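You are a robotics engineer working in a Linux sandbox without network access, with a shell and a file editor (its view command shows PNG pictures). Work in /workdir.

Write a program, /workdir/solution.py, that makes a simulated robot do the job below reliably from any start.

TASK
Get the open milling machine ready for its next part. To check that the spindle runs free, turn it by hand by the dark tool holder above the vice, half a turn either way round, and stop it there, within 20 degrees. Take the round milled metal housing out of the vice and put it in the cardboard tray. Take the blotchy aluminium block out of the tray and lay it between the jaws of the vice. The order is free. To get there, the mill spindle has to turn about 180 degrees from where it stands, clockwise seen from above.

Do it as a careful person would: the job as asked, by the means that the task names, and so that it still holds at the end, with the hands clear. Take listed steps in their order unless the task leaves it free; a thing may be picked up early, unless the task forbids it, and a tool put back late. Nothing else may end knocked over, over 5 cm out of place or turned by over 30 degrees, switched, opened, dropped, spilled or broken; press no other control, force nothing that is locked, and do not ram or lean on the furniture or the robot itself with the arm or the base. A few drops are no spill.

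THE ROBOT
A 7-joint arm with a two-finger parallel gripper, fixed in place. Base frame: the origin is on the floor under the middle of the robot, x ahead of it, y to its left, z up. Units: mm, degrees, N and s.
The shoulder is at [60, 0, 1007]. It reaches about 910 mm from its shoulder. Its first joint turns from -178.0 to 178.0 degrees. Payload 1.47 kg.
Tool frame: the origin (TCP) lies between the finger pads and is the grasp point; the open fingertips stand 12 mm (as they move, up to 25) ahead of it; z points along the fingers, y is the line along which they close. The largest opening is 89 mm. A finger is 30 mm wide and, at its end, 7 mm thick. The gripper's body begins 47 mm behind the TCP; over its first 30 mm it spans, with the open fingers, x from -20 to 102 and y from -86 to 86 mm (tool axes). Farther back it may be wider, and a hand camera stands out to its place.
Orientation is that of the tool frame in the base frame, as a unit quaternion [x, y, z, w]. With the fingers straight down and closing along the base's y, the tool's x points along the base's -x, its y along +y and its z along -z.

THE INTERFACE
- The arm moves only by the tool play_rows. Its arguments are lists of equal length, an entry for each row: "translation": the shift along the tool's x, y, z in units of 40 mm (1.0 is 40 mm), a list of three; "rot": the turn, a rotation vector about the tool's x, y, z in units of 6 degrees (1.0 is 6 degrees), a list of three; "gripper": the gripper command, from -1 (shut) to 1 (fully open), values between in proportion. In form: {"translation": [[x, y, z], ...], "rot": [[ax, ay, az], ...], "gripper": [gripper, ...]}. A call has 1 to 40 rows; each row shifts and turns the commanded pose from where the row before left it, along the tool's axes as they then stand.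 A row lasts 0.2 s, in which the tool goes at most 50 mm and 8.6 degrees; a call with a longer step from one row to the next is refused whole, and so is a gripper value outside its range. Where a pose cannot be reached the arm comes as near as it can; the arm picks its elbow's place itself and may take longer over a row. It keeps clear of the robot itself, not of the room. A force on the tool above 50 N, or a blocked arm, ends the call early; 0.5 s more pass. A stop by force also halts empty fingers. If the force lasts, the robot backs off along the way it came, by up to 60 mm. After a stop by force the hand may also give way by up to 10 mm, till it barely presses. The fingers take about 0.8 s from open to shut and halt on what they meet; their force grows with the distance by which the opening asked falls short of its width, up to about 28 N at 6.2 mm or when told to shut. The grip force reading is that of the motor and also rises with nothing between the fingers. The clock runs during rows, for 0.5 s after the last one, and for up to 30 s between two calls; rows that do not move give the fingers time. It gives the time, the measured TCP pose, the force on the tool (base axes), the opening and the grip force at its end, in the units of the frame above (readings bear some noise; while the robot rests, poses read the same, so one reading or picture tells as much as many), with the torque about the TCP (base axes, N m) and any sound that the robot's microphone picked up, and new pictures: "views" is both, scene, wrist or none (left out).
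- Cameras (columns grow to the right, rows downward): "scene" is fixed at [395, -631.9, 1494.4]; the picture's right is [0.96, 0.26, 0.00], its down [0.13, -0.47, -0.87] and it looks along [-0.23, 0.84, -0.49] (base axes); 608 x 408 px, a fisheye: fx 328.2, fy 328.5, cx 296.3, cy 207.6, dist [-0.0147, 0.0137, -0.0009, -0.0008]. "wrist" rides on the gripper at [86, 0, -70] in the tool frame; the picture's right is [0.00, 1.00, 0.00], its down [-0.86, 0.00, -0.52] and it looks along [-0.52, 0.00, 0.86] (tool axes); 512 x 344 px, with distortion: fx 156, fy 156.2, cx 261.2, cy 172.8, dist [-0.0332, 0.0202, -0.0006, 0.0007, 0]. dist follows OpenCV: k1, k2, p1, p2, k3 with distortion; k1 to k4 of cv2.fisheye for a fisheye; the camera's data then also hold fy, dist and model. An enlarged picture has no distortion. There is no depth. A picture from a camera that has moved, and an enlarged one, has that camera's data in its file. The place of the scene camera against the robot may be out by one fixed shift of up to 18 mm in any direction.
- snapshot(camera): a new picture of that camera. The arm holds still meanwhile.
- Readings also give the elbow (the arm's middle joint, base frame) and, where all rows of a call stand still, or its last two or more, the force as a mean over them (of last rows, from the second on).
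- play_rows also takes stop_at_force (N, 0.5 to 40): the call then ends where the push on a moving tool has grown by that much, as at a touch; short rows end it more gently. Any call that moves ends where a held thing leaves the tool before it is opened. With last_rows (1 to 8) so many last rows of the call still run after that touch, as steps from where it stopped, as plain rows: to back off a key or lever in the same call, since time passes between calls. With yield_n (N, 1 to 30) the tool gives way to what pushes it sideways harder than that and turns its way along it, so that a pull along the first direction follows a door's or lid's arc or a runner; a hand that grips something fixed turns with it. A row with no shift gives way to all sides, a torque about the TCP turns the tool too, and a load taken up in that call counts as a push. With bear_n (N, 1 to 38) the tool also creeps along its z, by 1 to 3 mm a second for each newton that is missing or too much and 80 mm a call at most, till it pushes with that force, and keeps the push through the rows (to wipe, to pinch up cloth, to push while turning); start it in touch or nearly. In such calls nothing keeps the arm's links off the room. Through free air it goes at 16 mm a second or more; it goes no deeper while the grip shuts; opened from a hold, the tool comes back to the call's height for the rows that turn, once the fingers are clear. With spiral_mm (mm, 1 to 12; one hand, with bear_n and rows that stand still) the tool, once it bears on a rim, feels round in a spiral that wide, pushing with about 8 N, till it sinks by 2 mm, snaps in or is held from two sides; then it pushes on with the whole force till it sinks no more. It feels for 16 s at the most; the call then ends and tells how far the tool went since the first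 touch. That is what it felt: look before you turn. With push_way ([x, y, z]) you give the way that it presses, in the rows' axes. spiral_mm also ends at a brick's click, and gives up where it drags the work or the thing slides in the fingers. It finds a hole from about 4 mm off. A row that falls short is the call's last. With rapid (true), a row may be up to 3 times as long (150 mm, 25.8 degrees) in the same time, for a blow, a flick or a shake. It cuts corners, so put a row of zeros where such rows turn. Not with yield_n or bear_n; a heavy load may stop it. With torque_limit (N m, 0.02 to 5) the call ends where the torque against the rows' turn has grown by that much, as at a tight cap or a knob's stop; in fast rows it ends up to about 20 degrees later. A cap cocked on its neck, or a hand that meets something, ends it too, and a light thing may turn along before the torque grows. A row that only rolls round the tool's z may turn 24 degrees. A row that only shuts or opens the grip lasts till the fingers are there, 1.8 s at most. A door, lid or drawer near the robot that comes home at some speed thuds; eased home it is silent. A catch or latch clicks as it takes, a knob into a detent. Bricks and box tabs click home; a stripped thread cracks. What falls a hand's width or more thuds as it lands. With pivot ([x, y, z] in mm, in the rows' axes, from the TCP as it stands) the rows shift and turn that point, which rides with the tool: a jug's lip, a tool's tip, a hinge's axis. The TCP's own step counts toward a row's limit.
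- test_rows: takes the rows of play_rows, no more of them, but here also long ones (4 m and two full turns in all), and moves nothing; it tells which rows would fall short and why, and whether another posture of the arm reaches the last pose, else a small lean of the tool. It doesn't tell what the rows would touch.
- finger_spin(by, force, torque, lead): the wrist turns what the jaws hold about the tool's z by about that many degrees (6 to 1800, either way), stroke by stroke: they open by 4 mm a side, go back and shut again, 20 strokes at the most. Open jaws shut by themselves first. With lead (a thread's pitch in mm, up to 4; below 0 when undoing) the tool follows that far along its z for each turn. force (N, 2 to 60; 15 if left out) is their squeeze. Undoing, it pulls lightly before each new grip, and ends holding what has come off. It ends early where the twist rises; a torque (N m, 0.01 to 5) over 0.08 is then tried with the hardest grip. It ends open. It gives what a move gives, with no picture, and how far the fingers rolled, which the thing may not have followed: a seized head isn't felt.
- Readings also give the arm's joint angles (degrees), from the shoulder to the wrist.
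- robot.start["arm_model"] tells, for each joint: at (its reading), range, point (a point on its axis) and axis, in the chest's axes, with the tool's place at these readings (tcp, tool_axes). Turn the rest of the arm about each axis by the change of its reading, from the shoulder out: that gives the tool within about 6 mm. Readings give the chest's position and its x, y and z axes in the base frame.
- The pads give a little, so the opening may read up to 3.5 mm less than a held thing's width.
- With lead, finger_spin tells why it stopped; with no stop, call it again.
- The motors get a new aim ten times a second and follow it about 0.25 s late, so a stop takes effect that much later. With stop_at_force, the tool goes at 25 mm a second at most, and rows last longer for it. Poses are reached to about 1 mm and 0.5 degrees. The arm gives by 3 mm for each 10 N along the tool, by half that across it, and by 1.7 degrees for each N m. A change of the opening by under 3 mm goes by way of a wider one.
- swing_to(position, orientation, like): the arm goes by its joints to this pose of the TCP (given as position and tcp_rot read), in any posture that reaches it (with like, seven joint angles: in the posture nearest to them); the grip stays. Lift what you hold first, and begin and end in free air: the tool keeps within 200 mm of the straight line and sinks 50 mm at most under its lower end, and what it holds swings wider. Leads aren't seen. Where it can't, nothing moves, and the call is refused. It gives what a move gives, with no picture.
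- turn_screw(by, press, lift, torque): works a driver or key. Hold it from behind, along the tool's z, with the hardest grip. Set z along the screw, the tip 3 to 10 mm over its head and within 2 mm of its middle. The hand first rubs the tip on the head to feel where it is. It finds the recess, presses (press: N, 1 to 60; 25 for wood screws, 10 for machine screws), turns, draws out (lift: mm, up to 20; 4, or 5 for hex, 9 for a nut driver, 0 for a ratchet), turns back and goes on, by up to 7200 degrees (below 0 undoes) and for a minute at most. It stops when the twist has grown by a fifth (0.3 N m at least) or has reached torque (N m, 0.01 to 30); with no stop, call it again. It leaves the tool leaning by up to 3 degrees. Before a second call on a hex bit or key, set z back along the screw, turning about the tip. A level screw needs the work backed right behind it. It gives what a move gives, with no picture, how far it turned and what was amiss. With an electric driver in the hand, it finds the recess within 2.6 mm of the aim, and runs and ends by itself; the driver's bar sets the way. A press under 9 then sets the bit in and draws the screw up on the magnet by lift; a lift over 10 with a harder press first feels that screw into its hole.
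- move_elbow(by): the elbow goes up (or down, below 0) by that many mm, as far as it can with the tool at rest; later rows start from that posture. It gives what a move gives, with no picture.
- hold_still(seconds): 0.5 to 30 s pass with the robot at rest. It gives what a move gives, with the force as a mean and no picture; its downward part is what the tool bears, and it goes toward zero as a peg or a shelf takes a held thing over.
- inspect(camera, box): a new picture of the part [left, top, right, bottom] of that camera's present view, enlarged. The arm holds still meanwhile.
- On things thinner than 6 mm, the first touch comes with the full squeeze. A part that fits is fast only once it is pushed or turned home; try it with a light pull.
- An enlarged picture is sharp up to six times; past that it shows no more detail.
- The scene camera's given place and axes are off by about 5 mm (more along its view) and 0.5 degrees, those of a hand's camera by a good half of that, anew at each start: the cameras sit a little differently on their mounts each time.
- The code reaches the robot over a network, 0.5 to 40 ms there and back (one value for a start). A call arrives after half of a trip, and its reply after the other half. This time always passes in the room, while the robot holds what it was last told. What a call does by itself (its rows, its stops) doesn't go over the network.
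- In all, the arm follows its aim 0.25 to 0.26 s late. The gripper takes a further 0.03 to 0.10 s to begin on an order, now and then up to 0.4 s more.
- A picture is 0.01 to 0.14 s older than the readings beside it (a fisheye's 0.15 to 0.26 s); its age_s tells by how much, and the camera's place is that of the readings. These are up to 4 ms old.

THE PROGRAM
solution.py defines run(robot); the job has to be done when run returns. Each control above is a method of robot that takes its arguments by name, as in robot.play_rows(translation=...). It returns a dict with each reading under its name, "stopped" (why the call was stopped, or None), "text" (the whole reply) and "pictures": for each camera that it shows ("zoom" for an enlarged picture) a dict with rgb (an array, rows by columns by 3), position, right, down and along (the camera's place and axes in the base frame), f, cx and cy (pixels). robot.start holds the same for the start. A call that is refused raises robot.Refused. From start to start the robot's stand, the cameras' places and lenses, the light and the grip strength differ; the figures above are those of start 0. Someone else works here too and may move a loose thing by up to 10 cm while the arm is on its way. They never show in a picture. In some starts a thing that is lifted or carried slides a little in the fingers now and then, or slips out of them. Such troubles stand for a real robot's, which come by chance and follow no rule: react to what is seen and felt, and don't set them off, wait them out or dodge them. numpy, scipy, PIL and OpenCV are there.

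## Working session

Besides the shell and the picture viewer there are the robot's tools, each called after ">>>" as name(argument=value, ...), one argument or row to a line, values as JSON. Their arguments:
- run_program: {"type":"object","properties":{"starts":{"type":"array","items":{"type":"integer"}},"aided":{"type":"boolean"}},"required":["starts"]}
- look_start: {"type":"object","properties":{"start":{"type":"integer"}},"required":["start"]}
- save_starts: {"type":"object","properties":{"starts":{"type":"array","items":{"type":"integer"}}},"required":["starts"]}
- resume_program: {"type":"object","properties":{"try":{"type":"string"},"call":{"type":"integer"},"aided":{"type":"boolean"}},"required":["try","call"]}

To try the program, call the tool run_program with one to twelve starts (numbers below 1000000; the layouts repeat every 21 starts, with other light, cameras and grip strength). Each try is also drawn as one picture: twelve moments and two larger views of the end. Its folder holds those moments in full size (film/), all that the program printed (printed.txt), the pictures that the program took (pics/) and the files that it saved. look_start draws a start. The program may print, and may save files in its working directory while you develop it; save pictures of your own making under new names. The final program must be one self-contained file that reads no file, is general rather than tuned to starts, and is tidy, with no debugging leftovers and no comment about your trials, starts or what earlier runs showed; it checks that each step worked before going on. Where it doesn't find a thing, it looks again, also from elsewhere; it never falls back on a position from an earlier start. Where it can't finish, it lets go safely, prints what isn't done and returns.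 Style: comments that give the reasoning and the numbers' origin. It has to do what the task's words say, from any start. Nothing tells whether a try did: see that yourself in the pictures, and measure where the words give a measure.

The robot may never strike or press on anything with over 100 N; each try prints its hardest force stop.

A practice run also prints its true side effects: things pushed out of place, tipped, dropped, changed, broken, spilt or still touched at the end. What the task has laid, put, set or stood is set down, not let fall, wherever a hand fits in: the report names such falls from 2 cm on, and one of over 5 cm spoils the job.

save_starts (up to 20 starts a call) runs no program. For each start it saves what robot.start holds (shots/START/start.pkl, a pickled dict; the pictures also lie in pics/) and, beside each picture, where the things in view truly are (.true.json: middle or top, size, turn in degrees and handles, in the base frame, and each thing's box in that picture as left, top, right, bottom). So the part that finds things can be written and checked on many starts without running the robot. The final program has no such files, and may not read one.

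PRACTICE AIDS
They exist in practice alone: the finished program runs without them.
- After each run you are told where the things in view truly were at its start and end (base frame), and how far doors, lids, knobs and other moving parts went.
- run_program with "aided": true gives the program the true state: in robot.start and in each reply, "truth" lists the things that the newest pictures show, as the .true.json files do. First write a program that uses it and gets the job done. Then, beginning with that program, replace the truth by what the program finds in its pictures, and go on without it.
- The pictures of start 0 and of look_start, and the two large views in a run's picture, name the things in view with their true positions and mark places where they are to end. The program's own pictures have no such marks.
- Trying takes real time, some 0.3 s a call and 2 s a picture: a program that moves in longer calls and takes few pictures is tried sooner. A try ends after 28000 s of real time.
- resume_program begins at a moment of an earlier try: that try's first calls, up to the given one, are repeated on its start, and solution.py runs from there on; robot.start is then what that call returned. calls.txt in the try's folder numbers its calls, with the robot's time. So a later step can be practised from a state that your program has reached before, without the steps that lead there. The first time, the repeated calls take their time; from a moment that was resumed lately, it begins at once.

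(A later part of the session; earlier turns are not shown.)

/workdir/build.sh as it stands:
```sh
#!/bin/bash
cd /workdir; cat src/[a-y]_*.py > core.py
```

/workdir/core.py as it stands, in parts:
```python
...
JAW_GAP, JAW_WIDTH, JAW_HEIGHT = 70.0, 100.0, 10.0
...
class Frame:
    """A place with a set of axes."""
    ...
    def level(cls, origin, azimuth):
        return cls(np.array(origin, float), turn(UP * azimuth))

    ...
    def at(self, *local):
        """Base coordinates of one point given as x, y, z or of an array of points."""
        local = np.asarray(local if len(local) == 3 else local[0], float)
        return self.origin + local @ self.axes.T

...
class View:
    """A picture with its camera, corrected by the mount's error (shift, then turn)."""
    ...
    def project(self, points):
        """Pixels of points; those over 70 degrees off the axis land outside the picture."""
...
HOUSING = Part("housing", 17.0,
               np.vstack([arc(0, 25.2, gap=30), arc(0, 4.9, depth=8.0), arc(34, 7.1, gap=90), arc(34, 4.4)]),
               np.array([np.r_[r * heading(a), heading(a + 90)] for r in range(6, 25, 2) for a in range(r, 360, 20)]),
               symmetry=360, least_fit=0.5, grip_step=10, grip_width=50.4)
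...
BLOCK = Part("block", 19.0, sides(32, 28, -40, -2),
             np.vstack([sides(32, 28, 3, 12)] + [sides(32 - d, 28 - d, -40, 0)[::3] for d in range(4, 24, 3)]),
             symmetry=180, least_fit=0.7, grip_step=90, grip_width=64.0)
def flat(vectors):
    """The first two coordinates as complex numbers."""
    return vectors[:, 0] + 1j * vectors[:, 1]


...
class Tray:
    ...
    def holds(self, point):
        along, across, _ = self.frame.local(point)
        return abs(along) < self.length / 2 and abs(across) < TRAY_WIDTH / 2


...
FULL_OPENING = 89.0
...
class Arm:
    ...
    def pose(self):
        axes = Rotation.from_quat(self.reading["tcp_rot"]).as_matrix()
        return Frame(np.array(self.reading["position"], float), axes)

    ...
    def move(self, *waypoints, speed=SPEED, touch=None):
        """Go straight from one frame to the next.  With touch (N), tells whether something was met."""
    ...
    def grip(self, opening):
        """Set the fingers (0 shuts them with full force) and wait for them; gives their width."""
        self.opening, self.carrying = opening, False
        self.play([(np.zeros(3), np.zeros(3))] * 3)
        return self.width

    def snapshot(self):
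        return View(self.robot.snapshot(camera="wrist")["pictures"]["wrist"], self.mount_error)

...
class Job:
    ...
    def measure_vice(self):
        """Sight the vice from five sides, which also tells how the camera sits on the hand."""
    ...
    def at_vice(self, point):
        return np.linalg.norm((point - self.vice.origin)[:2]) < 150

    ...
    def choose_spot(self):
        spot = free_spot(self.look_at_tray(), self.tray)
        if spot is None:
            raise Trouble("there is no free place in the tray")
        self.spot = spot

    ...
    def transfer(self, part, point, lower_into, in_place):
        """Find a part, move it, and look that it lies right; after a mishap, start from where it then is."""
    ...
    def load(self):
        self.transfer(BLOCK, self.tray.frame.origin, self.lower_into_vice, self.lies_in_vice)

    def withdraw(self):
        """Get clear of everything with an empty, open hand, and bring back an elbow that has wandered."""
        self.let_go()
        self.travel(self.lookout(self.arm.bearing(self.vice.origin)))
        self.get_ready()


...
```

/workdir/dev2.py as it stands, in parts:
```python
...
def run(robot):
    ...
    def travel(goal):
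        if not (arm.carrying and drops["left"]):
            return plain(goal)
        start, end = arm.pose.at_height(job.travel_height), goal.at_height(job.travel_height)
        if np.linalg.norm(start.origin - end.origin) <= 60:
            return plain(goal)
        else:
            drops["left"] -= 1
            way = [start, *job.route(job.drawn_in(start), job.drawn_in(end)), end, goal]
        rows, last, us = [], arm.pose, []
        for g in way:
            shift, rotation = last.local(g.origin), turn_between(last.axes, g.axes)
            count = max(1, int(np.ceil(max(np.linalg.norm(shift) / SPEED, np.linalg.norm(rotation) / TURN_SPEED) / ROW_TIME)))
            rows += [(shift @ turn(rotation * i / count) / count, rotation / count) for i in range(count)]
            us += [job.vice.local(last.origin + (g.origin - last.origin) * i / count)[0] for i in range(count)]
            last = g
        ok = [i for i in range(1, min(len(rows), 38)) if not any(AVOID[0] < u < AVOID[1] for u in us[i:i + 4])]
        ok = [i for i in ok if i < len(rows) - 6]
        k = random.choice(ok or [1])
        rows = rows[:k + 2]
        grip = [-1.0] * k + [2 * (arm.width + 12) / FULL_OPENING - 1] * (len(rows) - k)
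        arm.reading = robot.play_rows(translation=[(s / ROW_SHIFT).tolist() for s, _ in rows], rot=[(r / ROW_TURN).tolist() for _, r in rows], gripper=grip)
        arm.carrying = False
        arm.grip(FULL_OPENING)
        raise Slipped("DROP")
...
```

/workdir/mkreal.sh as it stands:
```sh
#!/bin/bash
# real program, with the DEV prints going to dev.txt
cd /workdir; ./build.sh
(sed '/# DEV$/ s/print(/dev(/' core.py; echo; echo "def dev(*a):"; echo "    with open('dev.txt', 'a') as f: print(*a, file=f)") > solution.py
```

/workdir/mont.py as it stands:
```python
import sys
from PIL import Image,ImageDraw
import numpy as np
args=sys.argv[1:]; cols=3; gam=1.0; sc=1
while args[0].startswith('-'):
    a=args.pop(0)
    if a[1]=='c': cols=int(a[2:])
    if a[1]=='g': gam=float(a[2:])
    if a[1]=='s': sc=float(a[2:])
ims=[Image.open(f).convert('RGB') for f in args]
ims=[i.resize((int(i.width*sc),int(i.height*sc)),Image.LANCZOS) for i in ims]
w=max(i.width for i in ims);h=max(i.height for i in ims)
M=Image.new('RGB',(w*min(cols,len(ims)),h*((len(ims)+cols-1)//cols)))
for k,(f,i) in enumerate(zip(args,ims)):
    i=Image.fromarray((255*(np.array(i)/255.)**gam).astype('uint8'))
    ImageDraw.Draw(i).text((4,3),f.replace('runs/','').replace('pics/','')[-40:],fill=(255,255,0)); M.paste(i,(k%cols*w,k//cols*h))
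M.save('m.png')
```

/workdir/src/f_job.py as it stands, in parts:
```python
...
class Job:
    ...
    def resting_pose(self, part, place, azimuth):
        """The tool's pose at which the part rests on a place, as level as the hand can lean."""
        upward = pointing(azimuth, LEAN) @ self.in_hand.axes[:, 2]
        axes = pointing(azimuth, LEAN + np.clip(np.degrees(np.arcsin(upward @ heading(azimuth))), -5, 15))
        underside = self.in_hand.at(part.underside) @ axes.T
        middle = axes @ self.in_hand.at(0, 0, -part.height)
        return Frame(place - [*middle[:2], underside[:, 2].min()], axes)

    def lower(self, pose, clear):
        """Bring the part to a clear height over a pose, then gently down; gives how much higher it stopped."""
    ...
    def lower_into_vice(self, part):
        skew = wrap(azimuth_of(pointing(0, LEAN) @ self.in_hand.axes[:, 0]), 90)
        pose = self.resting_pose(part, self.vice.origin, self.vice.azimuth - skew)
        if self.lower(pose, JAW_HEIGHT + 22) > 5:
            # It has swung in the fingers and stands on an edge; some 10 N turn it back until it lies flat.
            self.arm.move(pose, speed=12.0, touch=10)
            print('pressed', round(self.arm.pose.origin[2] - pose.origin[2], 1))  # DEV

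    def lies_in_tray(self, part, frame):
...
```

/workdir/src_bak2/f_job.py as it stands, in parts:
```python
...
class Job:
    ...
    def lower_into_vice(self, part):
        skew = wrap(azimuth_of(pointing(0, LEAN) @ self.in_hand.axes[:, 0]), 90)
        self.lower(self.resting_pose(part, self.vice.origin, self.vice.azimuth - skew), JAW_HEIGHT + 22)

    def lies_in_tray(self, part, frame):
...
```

```bash
cd /workdir; sed -n 84,100p runs/030_start115/calls.txt | tr '\n' ';'; grep pressed runs/031_*/dev.txt; grep touch runs/031_*/dev.txt | tr '\n' ' '; cat > dev3.py <<'EOF'

# ---- dev harness: a part lies somewhere (HINT, vice frame); practise finding and fetching it
def run(robot):
    job = Job(robot); arm = job.arm
    if "pictures" not in robot.start or "wrist" not in robot.start["pictures"]: raise SystemExit
    job.vice = Frame.level(VICE[:3], VICE[3]); job.nut = job.vice.at(0, 0, 325)
    job.tray_glimpse = job.vice.at(-753, -452, 0)
    arm.grip(FULL_OPENING)
    job.withdraw()
    job.measure_vice()
    job.choose_spot()
    plain = job.hiding_places
    def hiding(point):
        if job.tray.holds(point) or (job.at_vice(point) and job.set_down):
            yield from plain(point)
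        yield job.vice.at(*HINT), (-50, 50)
    job.hiding_places = hiding
    job.may_be_ours = lambda part, frame: True
    try:
        if WHAT == "housing":
            job.transfer(HOUSING, job.vice.at(*HINT), job.lower_into_tray, job.lies_in_tray)
        else:
            job.transfer(BLOCK, job.vice.at(*HINT), job.lower_into_vice, job.lies_in_vice)
    except Trouble as t:
        print("FAILED", t, arm.reading["time"])
EOF
cat > mkhint.sh <<'EOF'
#!/bin/bash
# usage: mkhint.sh "vice x,y,z,az" "hint" what
cd /workdir; ./build.sh
(sed 's/self.robot, self.reading = robot, robot.start/robot.start = dict(robot.start, **robot.snapshot(camera="wrist")); robot.start["arm_model"] = robot.start.get("arm_model") or MODEL; self.robot, self.reading = robot, robot.start/' core.py | grep -v "print('tray'"; echo "VICE, HINT, WHAT = ($1), ($2), '$3'"; python -c "
import pickle; print('MODEL =', pickle.load(open('shots/0/start.pkl','rb'))['arm_model'])"; cat dev3.py) > solution.py
EOF
chmod +x mkhint.sh; ./mkhint.sh 502,290,930,45 -190,-105,-125 housing; python -c "import solution"
```

```text
84 118.8 s play_rows;85 120.3 s play_rows;86 121.3 s play_rows;87 124.0 s play_rows;88 125.1 s hold_still;89 127.0 s play_rows;90 128.2 s play_rows;91 131.1 s play_rows;92 132.0 s swing_to;93 132.9 s play_rows;94 133.7 s play_rows;95 133.7 s snapshot;96 137.1 s play_rows;97 137.9 s play_rows;98 137.9 s snapshot;99 141.3 s play_rows;100 142.0 s play_rows;runs/031_start115/dev.txt:pressed 7.1
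runs/031_start124/dev.txt:pressed 6.7
runs/031_start100/dev.txt:touch -6.7 runs/031_start100/dev.txt:touch 1.7 runs/031_start115/dev.txt:touch -0.9 runs/031_start115/dev.txt:touch 8.8 runs/031_start122/dev.txt:touch -6.0 runs/031_start122/dev.txt:touch 3.8 runs/031_start124/dev.txt:touch -1.9 runs/031_start124/dev.txt:touch 6.5 
```

>>> resume_program(
  try="030_start115",
  call=92,
)

```text
start 115: the program ran to its end; ended at 211 s after 49 calls; force stops 0; side effects: none; picture: runs/032_start115/film.png
truly, at the start (base frame, mm): mill spindle middle [502.0, 290.0, 1273.0], turned to 0.0 degrees (shut 0.0, open 360.0); milled metal housing middle [497.0, 285.0, 944.0], turned -135.0 degrees; cardboard tray middle [289.0, -561.0, 886.0], turned -136.0 degrees; tarnished aluminium block middle [268.0, -540.0, 873.0], turned -135.0 degrees; machine vice top [502.0, 290.0, 930.0], turned -135.0 degrees
truly, at the end (base frame, mm): mill spindle middle [502.0, 290.0, 1272.0], turned to 180.8 degrees (shut 0.0, open 360.0); milled metal housing middle [345.0, -619.0, 871.0], turned 144.0 degrees; cardboard tray middle [289.0, -561.0, 886.0], turned -136.0 degrees; tarnished aluminium block middle [268.0, -540.0, 873.0], turned -135.0 degrees; machine vice top [502.0, 290.0, 930.0], turned -135.0 degrees; console run button middle [347.0, -360.0, 940.0], slid to -0.0 (shut 0.0, open 2.0); aluminium block middle [147.0, -655.0, 908.0], turned -135.0 degrees; aluminium block middle [187.0, -696.0, 908.0], turned -135.0 degrees; aluminium block middle [147.0, -655.0, 889.0], turned -135.0 degrees; aluminium block middle [107.0, -615.0, 908.0], turned -135.0 degrees; aluminium block middle [187.0, -696.0, 889.0], turned -135.0 degrees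; aluminium block middle [228.0, -736.0, 908.0], turned -135.0 degrees; aluminium block middle [147.0, -655.0, 870.0], turned -135.0 degrees; aluminium block middle [107.0, -615.0, 889.0], turned -135.0 degrees; aluminium block middle [187.0, -695.0, 870.0], turned -135.0 degrees; aluminium block middle [228.0, -736.0, 889.0], turned -135.0 degrees
truly, parts that move: mill spindle turns from 0 (shut) to 360 (open) degrees: 0 at the start, 0 to 180.8 on the way, 180.8 at the end; console run button slides from 0 (shut) to 2 (open) mm: -0 at the start, -0 to -0 on the way, -0 at the end; vice jaw slides from 0 (shut) to 19 (open) mm: 0 at the start, 0 to 0 on the way, 0 at the end; spindle head slides from 0 (shut) to 250 (open) mm: 0 at the start, 0 to 0.9 on the way, 0.9 at the end
vice [501.6 290.3 929.3] 45.1 5 0.14
  examine 164.6 [-190. -105. -108.] 35 0.99
  examine 165.9 [-195.  -96. -110.] 15 0.96
  confirm 0.96 miss 0.0 dz -1.8
found housing [-195.  -96. -112.] 162 tilt 0 0.96 t 165.9
  examine 176.6 [-195.  -96. -112.] 15 0.93
grasp [-193.  -98. -100.] -27 50.9 0.93 dz -0.8
touch -4.5
  examine 209.5 [-752. -540.  -44.] 35 1.0
  examine 210.8 [-753. -538.  -49.] 15 0.96
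  confirm 0.96 miss 0.7 dz 1.0
found housing [-753. -538.  -48.] 99 tilt 0 0.96 t 210.8
```

```bash
cd /workdir; tail -16 runs/030_start122/calls.txt | tr '\n' ';'; cat > solution.py <<'EOF'
import numpy as np
from scipy.spatial.transform import Rotation
def run(robot):
    r = robot.start
    print(r["position"], r["ft_force"], r["wrist_torque"], r["grip_width"])
    robot.inspect(camera="wrist", box=[160,130,360,290])
    for lim in (10, 14, 18):
        R = Rotation.from_quat(r["tcp_rot"]).as_matrix()
        r = robot.play_rows(translation=[(R.T @ [0,0,-2.4/40]).tolist()]*7, rot=[[0,0,0]]*7, gripper=[-1]*7, stop_at_force=lim)
        print(r["position"], r["ft_force"], r["wrist_torque"], r["grip_width"], r["stopped"])
        r = robot.hold_still(seconds=0.6)
        print(r["position"], r["ft_force"])
        robot.inspect(camera="wrist", box=[160,130,360,290])
EOF
```

```text
135 197.1 s play_rows;136 204.3 s play_rows;137 205.8 s play_rows;138 206.9 s hold_still;139 208.3 s play_rows;140 209.2 s play_rows;141 209.9 s play_rows;142 211.3 s play_rows;143 212.3 s play_rows;144 213.0 s play_rows;145 213.1 s inspect;146 214.4 s play_rows;147 214.4 s inspect;148 215.7 s play_rows;149 217.4 s play_rows;150 218.2 s swing_to;
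```

>>> resume_program(
  try="030_start122",
  call=138,
)

```text
start 122: the program ran to its end; ended at 216 s after 10 calls; force stops 0; side effects: spare is still touched; picture: runs/033_start122/film.png
truly, at the start (base frame, mm): mill spindle middle [467.0, 325.0, 1273.0], turned to 0.0 degrees (shut 0.0, open 360.0); milled metal housing middle [462.0, 320.0, 944.0], turned -135.0 degrees; cardboard tray middle [253.0, -526.0, 886.0], turned -136.0 degrees; tarnished aluminium block middle [233.0, -505.0, 873.0], turned -135.0 degrees; machine vice top [467.0, 325.0, 930.0], turned -135.0 degrees; screen console middle [327.0, -201.0, 902.0], turned -135.0 degrees; console run button middle [311.0, -325.0, 940.0], slid to -0.0 (shut 0.0, open 2.0); braided console lead middle [178.0, -187.0, 845.0]
truly, at the end (base frame, mm): mill spindle middle [467.0, 325.0, 1271.0], turned to 181.9 degrees (shut 0.0, open 360.0); milled metal housing middle [310.0, -582.0, 871.0], turned 138.0 degrees; cardboard tray middle [253.0, -526.0, 886.0], turned -136.0 degrees; tarnished aluminium block middle [468.0, 326.0, 940.0], turned -45.0 degrees; machine vice top [467.0, 325.0, 930.0], turned -135.0 degrees; vice jaw middle [505.0, 364.0, 935.0], slid to 0.0 (shut 0.0, open 19.0)
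truly, parts that move: mill spindle turns from 0 (shut) to 360 (open) degrees: 0 at the start, 0 to 181.9 on the way, 181.9 at the end; console run button slides from 0 (shut) to 2 (open) mm: -0 at the start, -0 to -0 on the way, -0 at the end; vice jaw slides from 0 (shut) to 19 (open) mm: 0 at the start, 0 to 0 on the way, 0 at the end; vice valve turns from 0 (shut) to 90 (open) degrees: 0 at the start, 0 to 0 on the way, 0 at the end; spindle head slides from 0 (shut) to 250 (open) mm: 0 at the start, 0 to 1.3 on the way, 1.3 at the end
[469.7, 327.2, 972.0] [-1.0, -0.5, 0.1] [0.01, -0.03, -0.01] 63.7
[469.7, 327.2, 972.0] [0.3, -0.4, 0.6] [-0.01, -0.02, 0.01] 63.7 stopped in row 5: the force on the tool changed by as much as was asked; the commanded pose now lies on the row's line, as far along as the tool got
[469.7, 327.2, 972.0] [0.0, -0.2, 0.3]
[469.4, 326.8, 972.0] [-0.1, -0.6, 0.2] [-0.04, -0.04, 0.0] 63.7 stopped in row 7: the force on the tool changed by as much as was asked; the commanded pose now lies on the row's line, as far along as the tool got
[469.4, 326.8, 972.0] [0.9, 0.0, -0.2]
[469.4, 326.8, 971.6] [-0.5, -0.4, -1.6] [-0.01, -0.03, 0.0] 63.7 stopped in row 7: the force on the tool changed by as much as was asked; the commanded pose now lies on the row's line, as far along as the tool got
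[468.9, 326.5, 971.6] [0.8, 0.4, -0.9]
```

```bash
cd /workdir; python mont.py -c4 -s0.6 runs/033_start122/pics/*zoom.png
```

```text
(no output)
```

View /workdir/m.png

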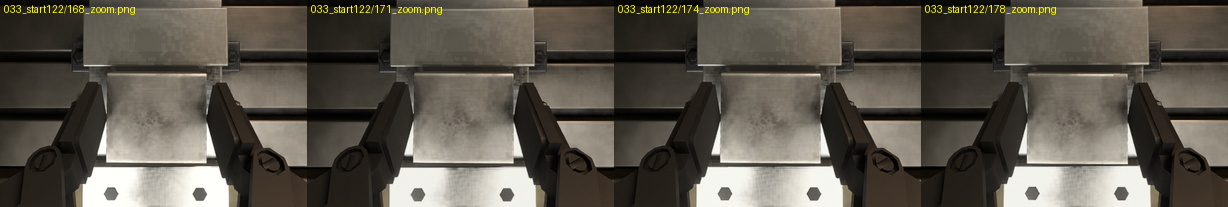

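```bash
cd /workdir; python - <<'EOF'
p='src/f_job.py'; s=open(p).read()
def rep(a,b):
    global s
    assert s.count(a)==1,(a,s.count(a)); s=s.replace(a,b)
rep('''        pose = self.resting_pose(part, self.vice.origin, self.vice.azimuth - skew)
        if self.lower(pose, JAW_HEIGHT + 22) > 5:
            # It has swung in the fingers and stands on an edge; some 10 N turn it back until it lies flat.
            self.arm.move(pose, speed=12.0, touch=10)
            print('pressed', round(self.arm.pose.origin[2] - pose.origin[2], 1))  # DEV
''','''        self.lower(self.resting_pose(part, self.vice.origin, self.vice.azimuth - skew), JAW_HEIGHT + 22)
''')
open(p,'w').write(s)
p='dev2.py'; s=open(p).read()
rep('''        ok = [i for i in range(1, min(len(rows), 38)) if not any(AVOID[0] < u < AVOID[1] for u in us[i:i + 4])]
        ok = [i for i in ok if i < len(rows) - 6]
''','''        ok = [i for i in range(1, min(len(rows) - 1, 38)) if -640 < us[i + 1] < -20 and not AVOID[0] < us[i + 1] < AVOID[1]]
''')
open(p,'w').write(s)
EOF
cat > mkdev.sh <<'EOF'
#!/bin/bash
# usage: mkdev.sh SEED DROPS WHAT
cd /workdir; ./mkreal.sh; (echo "SEED, DROPS, WHAT, AVOID = $1, $2, '$3', (${4:-0, 0})"; cat dev2.py) >> solution.py
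EOF
./mkdev.sh 11 1 housing; python -c "import solution"
```

```text
(no output)
```

>>> run_program(
  starts=[0,1,2,3,4,5,6,19],
)

```text
start 0: the program ran to its end; ended at 234 s after 157 calls; force stops 0; side effects: spare was dropped, not set down; part was dropped, not set down; picture: runs/034_start0/film.png
truly, at the start (base frame, mm): mill spindle middle [431.0, 361.0, 1273.0], turned to 0.0 degrees (shut 0.0, open 360.0); milled metal housing middle [426.0, 355.0, 944.0], turned -135.0 degrees; cardboard tray middle [218.0, -491.0, 886.0], turned -136.0 degrees; tarnished aluminium block middle [197.0, -469.0, 873.0], turned -135.0 degrees; machine vice top [431.0, 361.0, 930.0], turned -135.0 degrees; screen console middle [292.0, -166.0, 902.0], turned -135.0 degrees; console run button middle [276.0, -290.0, 940.0], slid to -0.0 (shut 0.0, open 2.0)
truly, at the end (base frame, mm): mill spindle middle [431.0, 361.0, 1273.0], turned to 0.0 degrees (shut 0.0, open 360.0); milled metal housing middle [273.0, -552.0, 871.0], turned 164.0 degrees; cardboard tray middle [218.0, -491.0, 886.0], turned -136.0 degrees; tarnished aluminium block middle [430.0, 360.0, 940.0], turned -135.0 degrees; machine vice top [431.0, 361.0, 930.0], turned -135.0 degrees; vice jaw middle [470.0, 399.0, 935.0], slid to 0.0 (shut 0.0, open 19.0); vice valve middle [-57.0, 438.0, 1070.0], turned to 0.0 degrees (shut 0.0, open 90.0)
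truly, parts that move: mill spindle turns from 0 (shut) to 360 (open) degrees: 0 at the start, 0 to 0 on the way, 0 at the end; console run button slides from 0 (shut) to 2 (open) mm: -0 at the start, -0 to -0 on the way, -0 at the end; vice jaw slides from 0 (shut) to 19 (open) mm: 0 at the start, 0 to 0 on the way, 0 at the end; vice valve turns from 0 (shut) to 90 (open) degrees: 0 at the start, 0 to 0 on the way, 0 at the end
Trying again: DROP
Trying again: DROP

start 1: the program ran to its end; ended at 255 s after 184 calls; force stops 0; side effects: part on the floor; picture: runs/034_start1/film.png
truly, at the start (base frame, mm): mill spindle middle [502.0, 290.0, 1273.0], turned to 0.0 degrees (shut 0.0, open 360.0); milled metal housing middle [497.0, 285.0, 944.0], turned -135.0 degrees; cardboard tray middle [289.0, -561.0, 886.0], turned -136.0 degrees; tarnished aluminium block middle [268.0, -540.0, 873.0], turned -135.0 degrees; machine vice top [502.0, 290.0, 930.0], turned -135.0 degrees; spindle head middle [595.0, 383.0, 1506.0], slid to 0.0 (shut 0.0, open 250.0)
truly, at the end (base frame, mm): mill spindle middle [502.0, 290.0, 1273.0], turned to 0.0 degrees (shut 0.0, open 360.0); cardboard tray middle [289.0, -561.0, 886.0], turned -136.0 degrees; tarnished aluminium block middle [268.0, -540.0, 873.0], turned -135.0 degrees; machine vice top [502.0, 290.0, 930.0], turned -135.0 degrees; aluminium block middle [228.0, -736.0, 908.0], turned -135.0 degrees; aluminium block middle [267.0, -777.0, 908.0], turned -135.0 degrees; aluminium block middle [228.0, -736.0, 889.0], turned -135.0 degrees; aluminium block middle [187.0, -696.0, 908.0], turned -135.0 degrees; aluminium block middle [267.0, -777.0, 889.0], turned -135.0 degrees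; aluminium block middle [187.0, -696.0, 889.0], turned -135.0 degrees; aluminium block middle [228.0, -736.0, 870.0], turned -135.0 degrees; aluminium block middle [307.0, -817.0, 908.0], turned -135.0 degrees; aluminium block middle [268.0, -777.0, 870.0], turned -135.0 degrees; aluminium block middle [187.0, -695.0, 870.0], turned -135.0 degrees; aluminium block middle [307.0, -817.0, 889.0], turned -135.0 degrees; aluminium block middle [147.0, -655.0, 908.0], turned -135.0 degrees
truly, parts that move: mill spindle turns from 0 (shut) to 360 (open) degrees: 0 at the start, 0 to 0 on the way, 0 at the end; spindle head slides from 0 (shut) to 250 (open) mm: 0 at the start, 0 to 0 on the way, 0 at the end; vice jaw slides from 0 (shut) to 19 (open) mm: 0 at the start, 0 to 0 on the way, 0 at the end; console run button slides from 0 (shut) to 2 (open) mm: -0 at the start, -0 to -0 on the way, -0 at the end; coolant reservoir lid turns from 0 (shut) to 92 (open) degrees: -0 at the start, -0 to -0 on the way, -0 at the end
Trying again: DROP
Trying again: the fingers have no room round the housing
FAILED the housing was not found 252.7

start 2: the program ran to its end; ended at 527 s after 304 calls; force stops 0; side effects: part was dropped, not set down; milled metal housing was let fall 16 cm into its place; picture: runs/034_start2/film.png
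truly, at the start (base frame, mm): mill spindle middle [467.0, 325.0, 1273.0], turned to 0.0 degrees (shut 0.0, open 360.0); milled metal housing middle [462.0, 320.0, 944.0], turned -135.0 degrees; cardboard tray middle [253.0, -526.0, 886.0], turned -136.0 degrees; tarnished aluminium block middle [233.0, -505.0, 873.0], turned -135.0 degrees; machine vice top [467.0, 325.0, 930.0], turned -135.0 degrees; screen console middle [327.0, -201.0, 902.0], turned -135.0 degrees; console run button middle [311.0, -325.0, 940.0], slid to -0.0 (shut 0.0, open 2.0); braided console lead middle [178.0, -187.0, 845.0]
truly, at the end (base frame, mm): mill spindle middle [467.0, 325.0, 1273.0], turned to 0.0 degrees (shut 0.0, open 360.0); milled metal housing middle [527.0, 113.0, 817.0], turned -156.0 degrees; cardboard tray middle [253.0, -526.0, 886.0], turned -136.0 degrees; tarnished aluminium block middle [233.0, -505.0, 873.0], turned -135.0 degrees; machine vice top [467.0, 325.0, 930.0], turned -135.0 degrees; vice jaw middle [505.0, 364.0, 935.0], slid to 0.0 (shut 0.0, open 19.0); vice valve middle [-21.0, 403.0, 1070.0], turned to 0.0 degrees (shut 0.0, open 90.0); cycle start button middle [-18.0, 407.0, 1290.0], slid to -0.0 (shut 0.0, open 4.0)
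truly, parts that move: mill spindle turns from 0 (shut) to 360 (open) degrees: 0 at the start, 0 to 0 on the way, 0 at the end; console run button slides from 0 (shut) to 2 (open) mm: -0 at the start, -0 to -0 on the way, -0 at the end; vice jaw slides from 0 (shut) to 19 (open) mm: 0 at the start, 0 to 0 on the way, 0 at the end; vice valve turns from 0 (shut) to 90 (open) degrees: 0 at the start, 0 to 0 on the way, 0 at the end; cycle start button slides from 0 (shut) to 4 (open) mm: -0 at the start, -0 to -0 on the way, -0 at the end
Trying again: DROP
Trying again: the hand touched something on its way to the housing
Trying again: the hand touched something on its way to the housing
Trying again: the hand touched something on its way to the housing
Trying again: the hand touched something on its way to the housing
Trying again: the hand touched something on its way to the housing
Trying again: the hand touched something on its way to the housing
Trying again: the hand touched something on its way to the housing
Trying again: the hand touched something on its way to the housing
Trying again: the hand touched something on its way to the housing
Trying again: the hand touched something on its way to the housing
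Trying again: the hand touched something on its way to the housing
FAILED the housing could not be moved 527.2

start 3: the program ran to its end; ended at 234 s after 158 calls; force stops 0; side effects: none; picture: runs/034_start3/film.png
truly, at the start (base frame, mm): mill spindle middle [431.0, 361.0, 1273.0], turned to 0.0 degrees (shut 0.0, open 360.0); milled metal housing middle [426.0, 356.0, 944.0], turned -135.0 degrees; cardboard tray middle [218.0, -491.0, 886.0], turned -136.0 degrees; tarnished aluminium block middle [197.0, -469.0, 873.0], turned -135.0 degrees; machine vice top [431.0, 361.0, 930.0], turned -135.0 degrees
truly, at the end (base frame, mm): milled metal housing middle [277.0, -552.0, 871.0], turned 143.0 degrees; cardboard tray middle [218.0, -491.0, 886.0], turned -136.0 degrees; tarnished aluminium block middle [428.0, 356.0, 940.0], turned -45.0 degrees; machine vice top [431.0, 361.0, 930.0], turned -135.0 degrees; vice jaw middle [470.0, 399.0, 935.0], slid to 0.0 (shut 0.0, open 19.0); vice valve middle [-57.0, 438.0, 1070.0], turned to 0.0 degrees (shut 0.0, open 90.0)
truly, parts that move: mill spindle turns from 0 (shut) to 360 (open) degrees: 0 at the start, 0 to 0 on the way, 0 at the end; console run button slides from 0 (shut) to 2 (open) mm: -0 at the start, -0 to -0 on the way, -0 at the end; vice jaw slides from 0 (shut) to 19 (open) mm: 0 at the start, 0 to 0 on the way, 0 at the end; vice valve turns from 0 (shut) to 90 (open) degrees: 0 at the start, 0 to 0 on the way, 0 at the end
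Trying again: DROP
Trying again: DROP

start 4: the program ran to its end; ended at 276 s after 183 calls; force stops 0; side effects: none; picture: runs/034_start4/film.png
truly, at the start (base frame, mm): mill spindle middle [502.0, 290.0, 1273.0], turned to 0.0 degrees (shut 0.0, open 360.0); milled metal housing middle [497.0, 285.0, 944.0], turned -135.0 degrees; cardboard tray middle [289.0, -561.0, 886.0], turned -136.0 degrees; tarnished aluminium block middle [268.0, -540.0, 873.0], turned -135.0 degrees; machine vice top [502.0, 290.0, 930.0], turned -135.0 degrees
truly, at the end (base frame, mm): mill spindle middle [502.0, 290.0, 1273.0], turned to 0.0 degrees (shut 0.0, open 360.0); tarnished aluminium block middle [502.0, 288.0, 940.0], turned 45.0 degrees; machine vice top [502.0, 290.0, 930.0], turned -135.0 degrees; vice jaw middle [541.0, 329.0, 935.0], slid to 0.0 (shut 0.0, open 19.0)
truly, parts that move: mill spindle turns from 0 (shut) to 360 (open) degrees: 0 at the start, 0 to 0 on the way, 0 at the end; console run button slides from 0 (shut) to 2 (open) mm: -0 at the start, -0 to -0 on the way, -0 at the end; vice jaw slides from 0 (shut) to 19 (open) mm: 0 at the start, 0 to 0 on the way, 0 at the end
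Trying again: DROP
Trying again: the hand touched something on its way to the housing
Trying again: DROP

start 5: the program ran to its end; ended at 304 s after 259 calls; force stops 0; side effects: spare was dropped, not set down; picture: runs/034_start5/film.png
truly, at the start (base frame, mm): mill spindle middle [467.0, 325.0, 1273.0], turned to 0.0 degrees (shut 0.0, open 360.0); milled metal housing middle [462.0, 320.0, 944.0], turned -135.0 degrees; cardboard tray middle [254.0, -526.0, 886.0], turned -136.0 degrees; tarnished aluminium block middle [233.0, -505.0, 873.0], turned -135.0 degrees; machine vice top [467.0, 325.0, 930.0], turned -135.0 degrees; spindle head middle [560.0, 418.0, 1506.0], slid to 0.0 (shut 0.0, open 250.0)
truly, at the end (base frame, mm): mill spindle middle [467.0, 325.0, 1273.0], turned to 0.0 degrees (shut 0.0, open 360.0); milled metal housing middle [314.0, -585.0, 871.0], turned 143.0 degrees; cardboard tray middle [254.0, -526.0, 886.0], turned -136.0 degrees; tarnished aluminium block middle [457.0, -447.0, 870.0], turned 54.0 degrees; machine vice top [467.0, 325.0, 930.0], turned -135.0 degrees; aluminium block middle [192.0, -700.0, 908.0], turned -135.0 degrees; aluminium block middle [232.0, -741.0, 908.0], turned -135.0 degrees; aluminium block middle [192.0, -700.0, 889.0], turned -135.0 degrees; aluminium block middle [152.0, -660.0, 908.0], turned -135.0 degrees; aluminium block middle [232.0, -741.0, 889.0], turned -135.0 degrees; aluminium block middle [152.0, -660.0, 889.0], turned -135.0 degrees; aluminium block middle [193.0, -700.0, 870.0], turned -135.0 degrees; aluminium block middle [272.0, -782.0, 908.0], turned -135.0 degrees; aluminium block middle [232.0, -741.0, 870.0], turned -135.0 degrees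; aluminium block middle [152.0, -660.0, 870.0], turned -135.0 degrees; aluminium block middle [111.0, -620.0, 908.0], turned -135.0 degrees
truly, parts that move: mill spindle turns from 0 (shut) to 360 (open) degrees: 0 at the start, 0 to 0 on the way, 0 at the end; spindle head slides from 0 (shut) to 250 (open) mm: 0 at the start, 0 to 0 on the way, 0 at the end; vice valve turns from 0 (shut) to 90 (open) degrees: 0 at the start, 0 to 0 on the way, 0 at the end; vice jaw slides from 0 (shut) to 19 (open) mm: 0 at the start, 0 to 0 on the way, 0 at the end; console run button slides from 0 (shut) to 2 (open) mm: -0 at the start, -0 to -0 on the way, -0 at the end
Trying again: DROP
Trying again: the part slipped out of the fingers
Trying again: DROP
Trying again: the block is no longer where it was seen
FAILED the block was not found 302.6

start 6: the program ran to its end; ended at 279 s after 211 calls; force stops 0; side effects: part on the floor; picture: runs/034_start6/film.png
truly, at the start (base frame, mm): mill spindle middle [431.0, 361.0, 1273.0], turned to 0.0 degrees (shut 0.0, open 360.0); milled metal housing middle [426.0, 355.0, 944.0], turned -135.0 degrees; cardboard tray middle [218.0, -491.0, 886.0], turned -136.0 degrees; tarnished aluminium block middle [197.0, -469.0, 873.0], turned -135.0 degrees; machine vice top [431.0, 361.0, 930.0], turned -135.0 degrees; screen console middle [292.0, -166.0, 902.0], turned -135.0 degrees; console run button middle [276.0, -290.0, 940.0], slid to -0.0 (shut 0.0, open 2.0)
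truly, at the end (base frame, mm): mill spindle middle [431.0, 361.0, 1273.0], turned to 0.0 degrees (shut 0.0, open 360.0); cardboard tray middle [218.0, -491.0, 886.0], turned -136.0 degrees; tarnished aluminium block middle [197.0, -469.0, 873.0], turned -135.0 degrees; machine vice top [431.0, 361.0, 930.0], turned -135.0 degrees; aluminium block middle [157.0, -665.0, 908.0], turned -135.0 degrees; aluminium block middle [196.0, -706.0, 908.0], turned -135.0 degrees; aluminium block middle [157.0, -665.0, 889.0], turned -135.0 degrees; aluminium block middle [116.0, -625.0, 908.0], turned -135.0 degrees; aluminium block middle [197.0, -706.0, 889.0], turned -135.0 degrees; aluminium block middle [116.0, -625.0, 889.0], turned -135.0 degrees; aluminium block middle [157.0, -665.0, 870.0], turned -135.0 degrees; aluminium block middle [237.0, -747.0, 908.0], turned -135.0 degrees; aluminium block middle [197.0, -706.0, 870.0], turned -135.0 degrees; aluminium block middle [117.0, -625.0, 870.0], turned -135.0 degrees; aluminium block middle [237.0, -747.0, 889.0], turned -135.0 degrees; aluminium block middle [76.0, -585.0, 908.0], turned -135.0 degrees
truly, parts that move: mill spindle turns from 0 (shut) to 360 (open) degrees: 0 at the start, 0 to 0 on the way, 0 at the end; console run button slides from 0 (shut) to 2 (open) mm: -0 at the start, -0 to -0 on the way, -0 at the end; vice jaw slides from 0 (shut) to 19 (open) mm: 0 at the start, 0 to 0 on the way, 0 at the end
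Trying again: DROP
Trying again: the hand touched something on its way to the housing
FAILED the housing was not found 277.0

start 19: the program ran to its end; ended at 486 s after 319 calls; force stops 0; side effects: part was dropped, not set down; milled metal housing was let fall 11 cm into its place; picture: runs/034_start19/film.png
truly, at the start (base frame, mm): milled metal housing middle [250.0, 603.0, 944.0], turned -90.0 degrees; cardboard tray middle [701.0, -143.0, 886.0], turned -91.0 degrees; tarnished aluminium block middle [671.0, -142.0, 873.0], turned -90.0 degrees; machine vice top [250.0, 610.0, 930.0], turned -90.0 degrees; braided console lead middle [408.0, 44.0, 845.0]; console run button middle [600.0, 40.0, 940.0], slid to -0.0 (shut 0.0, open 2.0); screen console middle [524.0, 139.0, 902.0], turned -90.0 degrees
truly, at the end (base frame, mm): milled metal housing middle [352.0, 634.0, 877.0], turned -128.0 degrees; cardboard tray middle [701.0, -143.0, 886.0], turned -91.0 degrees; tarnished aluminium block middle [671.0, -142.0, 873.0], turned -90.0 degrees; machine vice top [250.0, 610.0, 930.0], turned -90.0 degrees; vice valve middle [-150.0, 320.0, 1070.0], turned to 0.0 degrees (shut 0.0, open 90.0); vice jaw middle [250.0, 665.0, 935.0], slid to 0.0 (shut 0.0, open 19.0); coolant reservoir lid middle [-150.0, 287.0, 826.0], turned to -0.0 degrees (shut 0.0, open 92.0)
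truly, parts that move: console run button slides from 0 (shut) to 2 (open) mm: -0 at the start, -0 to -0 on the way, -0 at the end; mill spindle turns from 0 (shut) to 360 (open) degrees: 0 at the start, 0 to 0 on the way, 0 at the end; vice jaw slides from 0 (shut) to 19 (open) mm: 0 at the start, 0 to 0 on the way, 0 at the end; coolant reservoir lid turns from 0 (shut) to 92 (open) degrees: -0 at the start, -0 to -0 on the way, -0 at the end; vice valve turns from 0 (shut) to 90 (open) degrees: 0 at the start, 0 to 0 on the way, 0 at the end
Trying again: the part slipped out of the fingers
Trying again: DROP
Trying again: the fingers have no room round the housing
Trying again: the fingers have no room round the housing
Trying again: the hand touched something on its way to the housing
Trying again: the hand touched something on its way to the housing
Trying again: the hand touched something on its way to the housing
Trying again: the fingers have no room round the housing
Trying again: the hand touched something on its way to the housing
Trying again: the hand touched something on its way to the housing
Trying again: the fingers have no room round the housing
Trying again: the fingers have no room round the housing
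FAILED the housing could not be moved 486.0
```

```bash
cd /workdir; for s in 1 2 5 6 19; do echo == $s; grep -v "^tray\|^vice\|^nut\|examine\|confirm" runs/034_start$s/dev.txt | cut -c1-170 | sed -n '3,14p'; done
```

```text
== 1
at [-222. -270.   85.]
changes [(-218, -345, 20, 0.41), (39, 77, -60, 0.36), (-14, 24, -20, 0.35), (5, -510, -100, 0.34), (-353, -281, 40, 0.28), (-94, -362, -60, 0.25), (-215, -256, 20, 0.25)]
found housing [ 41.  72. -60.] 91 tilt 2 0.64 t 104.1
changes [(42, -295, -120, 0.56), (-99, -388, 40, 0.51), (96, -355, -60, 0.5), (-28, -352, 20, 0.46), (95, -277, -60, 0.46), (53, -440, 0, 0.46), (-17, -405, -20, 0.44)]
== 2
at [-168. -236.   85.]
changes [(-115, -204, -100, 0.9), (18, -6, 20, 0.34), (-62, -455, -20, 0.2)]
found housing [-101. -195. -114.] 160 tilt 0 0.61 t 88.5
changes [(-115, -203, -100, 0.92), (19, -4, 20, 0.3), (27, -464, -80, 0.22), (-46, -545, -80, 0.2), (-72, -436, 0, 0.19), (-124, -510, -100, 0.18), (2, -397, -20, 0.18)]
found housing [-101. -195. -112.] 162 tilt 0 0.57 t 129.1
changes [(-115, -202, -100, 0.92), (19, -4, 20, 0.32), (-47, -375, -80, 0.26), (-111, -361, -40, 0.17), (10, -453, -60, 0.16)]
found housing [-100. -195. -115.] 161 tilt 0 0.58 t 170.1
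changes [(-114, -202, -100, 0.93), (67, -446, 0, 0.44), (-54, -319, 40, 0.41), (-101, -96, 40, 0.36), (19, -4, 20, 0.34), (6, -358, 0, 0.31), (88, -361, -20, 0.31)]
found housing [-101. -195. -112.] 162 tilt 1 0.6 t 211.0
changes [(-115, -202, -100, 0.92), (-210, -376, 20, 0.35), (19, -4, 20, 0.34), (-40, -425, -60, 0.24), (-25, -531, -100, 0.23), (-79, -379, 20, 0.23), (-248, -464, -60, 0
found housing [-101. -195. -108.] 162 tilt 0 0.53 t 253.5
changes [(-115, -202, -100, 0.92), (18, -4, 20, 0.34), (-108, -365, -40, 0.33), (27, -350, -120, 0.21), (-19, -404, -100, 0.18), (-185, -394, 0, 0.18), (127, 106, -120, 0
== 5
at [ 1. -2. 82.]
found housing [-3.  4. 20.] -178 tilt 2 0.89 t 74.2
grasp [ 1.  6. 30.] -8 50.6 0.92 dz -0.6
at [ 0.  5. 84.]
found housing [-1.  4. 19.] -179 tilt 1 0.88 t 100.7
grasp [-1.  3. 30.] -10 51.0 0.92 dz 0.4
touch -3.2
found housing [-751. -543.  -50.] 98 tilt 1 0.98 t 141.9
found block [-753. -421.  -47.] 0 tilt 3 0.97 t 148.6
grasp [-752. -423.  -40.] -90 63.4 0.96 dz -0.2
at [-565. -420.   89.]
changes [(-742, -525, -60, 0.79), (-544, -448, -60, 0.59), (-781, -451, -100, 0.58), (-725, -416, -60, 0.57), (-74, -417, 20, 0.27), (-71, -505, -40, 0.27), (-159, -374, 
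== 6
at [-257. -329.   87.]
changes [(-60, -278, -40, 0.58), (-42, -331, -100, 0.55), (12, -390, -100, 0.53), (-254, -360, 40, 0.51), (46, -220, -100, 0.44), (-90, -465, -60, 0.38), (-130, -391, -20
found housing [   6. -445.  -57.] -146 tilt 3 0.59 t 148.6
changes [(-34, -280, -60, 0.34), (21, -3, 20, 0.33), (-146, -443, -20, 0.33), (-62, -343, -80, 0.31), (-132, -401, -20, 0.29), (48, -360, -120, 0.28), (-33, -407, -80, 0.
== 19
at [ 4. -1. 56.]
found housing [-0. -0. 24.] 178 tilt 2 0.83 t 84.8
grasp [ 2. -1. 31.] -13 51.3 0.89 dz -3.8
at [-103. -133.   88.]
changes [(77, -109, -80, 0.94), (-12, -3, 40, 0.38), (-143, -398, -100, 0.21), (-48, -313, 20, 0.21), (-313, -203, 0, 0.2), (-343, -278, 40, 0.19), (-303, -153, 20, 0.19)
found housing [  30. -110.  -46.] 143 tilt 11 0.94 t 132.9
found housing [  30. -109.  -46.] 143 tilt 3 0.96 t 150.0
changes [(-15, -114, -20, 0.94), (110, -109, -100, 0.93), (-86, -339, 40, 0.48), (-10, -4, 40, 0.41), (-90, -279, 40, 0.38), (-1, -374, -40, 0.31), (-25, -324, 0, 0.3)]
found housing [  29. -109.  -44.] 142 tilt 4 0.91 t 190.6
changes [(49, -109, -60, 0.94), (-11, -9, 40, 0.36), (-246, -439, -20, 0.27), (-257, -514, -80, 0.23), (-312, -553, -100, 0.21), (-116, -429, -120, 0.2), (-136, -334, -40
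found housing [  30. -110.  -45.] 143 tilt 2 0.95 t 237.3
changes [(30, -110, -40, 0.96), (10, 0, -40, 0.55), (-85, 21, -60, 0.32), (-91, -444, -120, 0.25), (-211, -399, -40, 0.25), (125, 60, -120, 0.25), (-46, -315, 20, 0.22)]
```

```bash
cd /workdir; sed -n '/at \[-565/,$p' runs/034_start5/dev.txt | grep -v "^tray" | awk '!/examine/ || $NF>0.5' | cut -c1-250 | head -20; cat > pic.py <<'EOF'
# pic.py run:time[:k] ... -> montage of the k-th picture taken at or after that time
import sys,glob,subprocess
out=[];opts=[a for a in sys.argv[1:] if a[0]=='-']
for a in sys.argv[1:]:
    if a[0]=='-': continue
    run,t,*k=a.split(':'); k=int(k[0]) if k else 0
    calls=[l.split() for l in open(f'runs/{run}/calls.txt')]
    ts=[float(c[1]) for c in calls if c[3] in('inspect','snapshot')]
    fs=sorted(f for f in glob.glob(f'runs/{run}/pics/*.png') if '/000_' not in f)
    i=[j for j,x in enumerate(ts) if x>=float(t)-0.05][k]; out.append(fs[i])
subprocess.run(['python','mont.py',*opts,*out]); print(out)
EOF
python pic.py -s0.8 -g0.7 034_start2:87 034_start2:88.5 034_start2:97 034_start19:131 034_start19:132.9 034_start1:104.1
```

```text
at [-565. -420.   89.]
changes [(-742, -525, -60, 0.79), (-544, -448, -60, 0.59), (-781, -451, -100, 0.58), (-725, -416, -60, 0.57), (-74, -417, 20, 0.27), (-71, -505, -40, 0.27), (-159, -374, -40, 0.25)]
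  examine 200.3 [-544. -448.  -53.] 35 0.91
  examine 201.5 [-581. -456.  -55.] 15 0.98
  confirm 0.98 miss 0.5 dz 4.4
found block [-580. -455.  -51.] 9 tilt 3 0.98 t 201.5
changes [(-580, -583, -120, 0.85), (-743, -526, -60, 0.8), (-785, -448, -100, 0.57), (-725, -416, -60, 0.57), (-88, -389, 40, 0.33), (-163, -343, 20, 0.28), (-202, -382, 20, 0.24)]
  examine 244.1 [-539. -530.  -93.] 12 0.67
  examine 244.1 [-560. -533.  -93.] 12 0.71
  examine 246.3 [-558. -534.  -84.] 15 0.7
  examine 271.9 [ -88. -389.   47.] 35 0.51
  examine 271.9 [ -50. -380.   42.] 12 0.55
  examine 271.9 [ -51. -408.   46.] 12 0.64
  examine 271.9 [ -50. -398.   54.] 12 0.67
  examine 271.9 [ -70. -318.   -3.] 12 0.55
  examine 271.9 [-200. -363.   23.] 12 0.6
  examine 271.9 [-155. -319.   37.] 12 0.57
  examine 271.9 [ -72. -393.    8.] 12 0.56
  examine 278.8 [-205. -314.   60.] 12 0.56
  examine 278.8 [-206. -386.  -11.] 12 0.65
['runs/034_start2/pics/077_zoom.png', 'runs/034_start2/pics/079_zoom.png', 'runs/034_start2/pics/090_wrist.png', 'runs/034_start19/pics/117_zoom.png', 'runs/034_start19/pics/119_zoom.png', 'runs/034_start1/pics/089_zoom.png']
```

View /workdir/m.png

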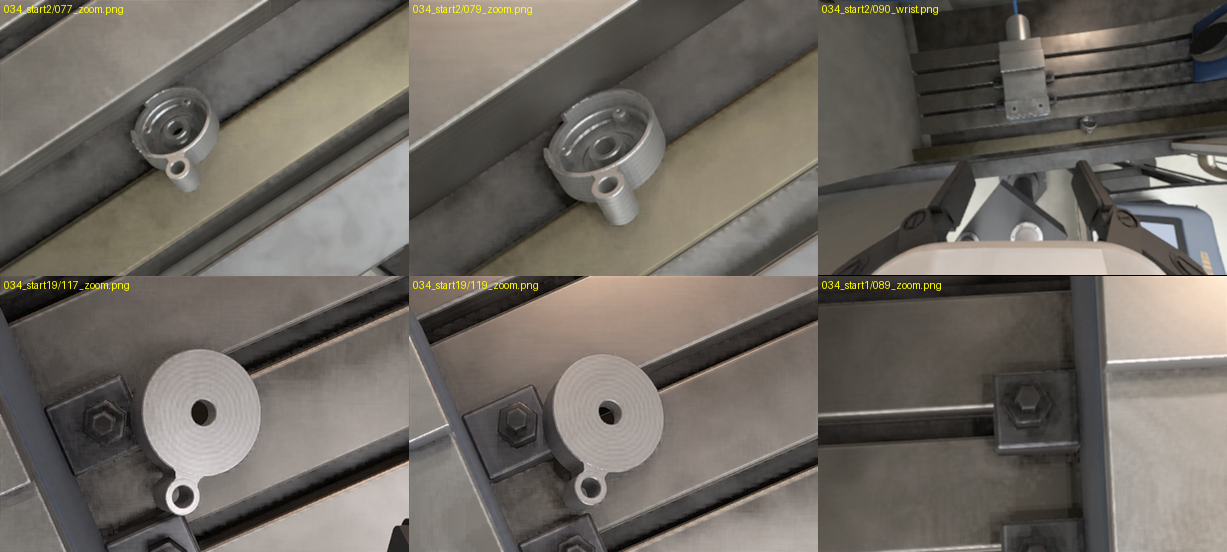

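```bash
cd /workdir; grep -n "examine 24[0-9]" runs/034_start5/dev.txt | head -14; python pic.py -s0.8 034_start5:244.1:0 034_start5:244.1:1 034_start5:246.3:0
```

```text
53:  examine 244.1 [-580. -583. -113.] 35 0.26
54:  examine 244.1 [-539. -530.  -93.] 12 0.67
55:  examine 244.1 [-560. -533.  -93.] 12 0.71
56:  examine 246.3 [-558. -534.  -84.] 15 0.7
['runs/034_start5/pics/195_zoom.png', 'runs/034_start5/pics/196_zoom.png', 'runs/034_start5/pics/200_zoom.png']
```

View /workdir/m.png

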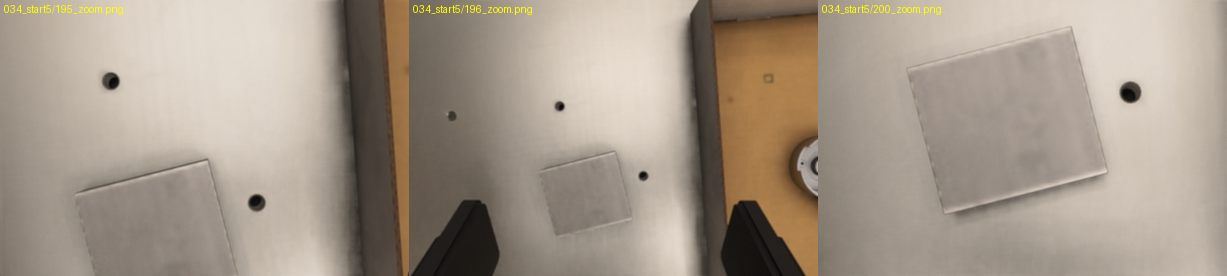

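```bash
cd /workdir; cat > t32.py <<'EOF'
# collect examine cases from runs
from core import *
import json,pickle,glob,re,os
from PIL import Image
def load(p):
    d=json.load(open(p[:-4]+'.json')); d['rgb']=np.array(Image.open(p).convert('RGB')); return d
cases=[]
for run in sorted(glob.glob('runs/03[0-9]_start*'))+sorted(glob.glob('runs/04[0-9]_start*')):
    if not os.path.exists(run+'/dev.txt'): continue
    L=open(run+'/dev.txt').read().splitlines()
    m=[l for l in L if l.startswith('vice')]
    if not m: continue
    x=[float(a) for a in re.findall(r'-?[\d.]+',m[-1])]; vice=Frame.level(x[:3],x[3])
    err=pickle.load(open(run+'/state.pkl','rb'))['err'] if os.path.exists(run+'/state.pkl') else np.zeros(6)
    calls=[l.split() for l in open(run+'/calls.txt')]
    ts=[float(c[1]) for c in calls if c[3] in('inspect','snapshot')]
    fs=sorted(f for f in glob.glob(run+'/pics/*.png') if '/000_' not in f)
    if len(fs)!=len(ts): print('skip',run,len(fs),len(ts)); continue
    part='housing'; 
    for i,l in enumerate(L):
        if l.startswith('found housing') and -800<float(re.findall(r'-?[\d.]+',l)[0])<-700 and not L[i+1].startswith('at') : part='block'
        if not l.startswith('  examine'): continue
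        t,u,v,z,half,sc=[float(a) for a in re.findall(r'-?[\d.]+',l)]
        top=vice.at(u,v,z); best=None
        for f,tt in zip(fs,ts):
            if abs(tt-t)<0.25 and 'zoom' in f:
                d=json.load(open(f[:-4]+'.json')); d['rgb']=None; V=View(d,err)
                e=np.linalg.norm(V.project(top)-[256,172])+abs(172/V.focal[1]*((top-V.position)@V.axes[:,2])-half-43)
                if best is None or e<best[0]: best=(e,f)
        if best: cases.append(dict(f=best[1],e=best[0],top=top,half=half,score=sc,part=part,vice=(vice.origin,vice.axes),err=err,t=t,run=run))
pickle.dump(cases,open('cases.pkl','wb')); print(len(cases),np.percentile([c['e'] for c in cases],[50,90,99]))
EOF
python t32.py; nproc
```

```text
634 [  9.24960776 200.97584878 243.38500063]
2
```

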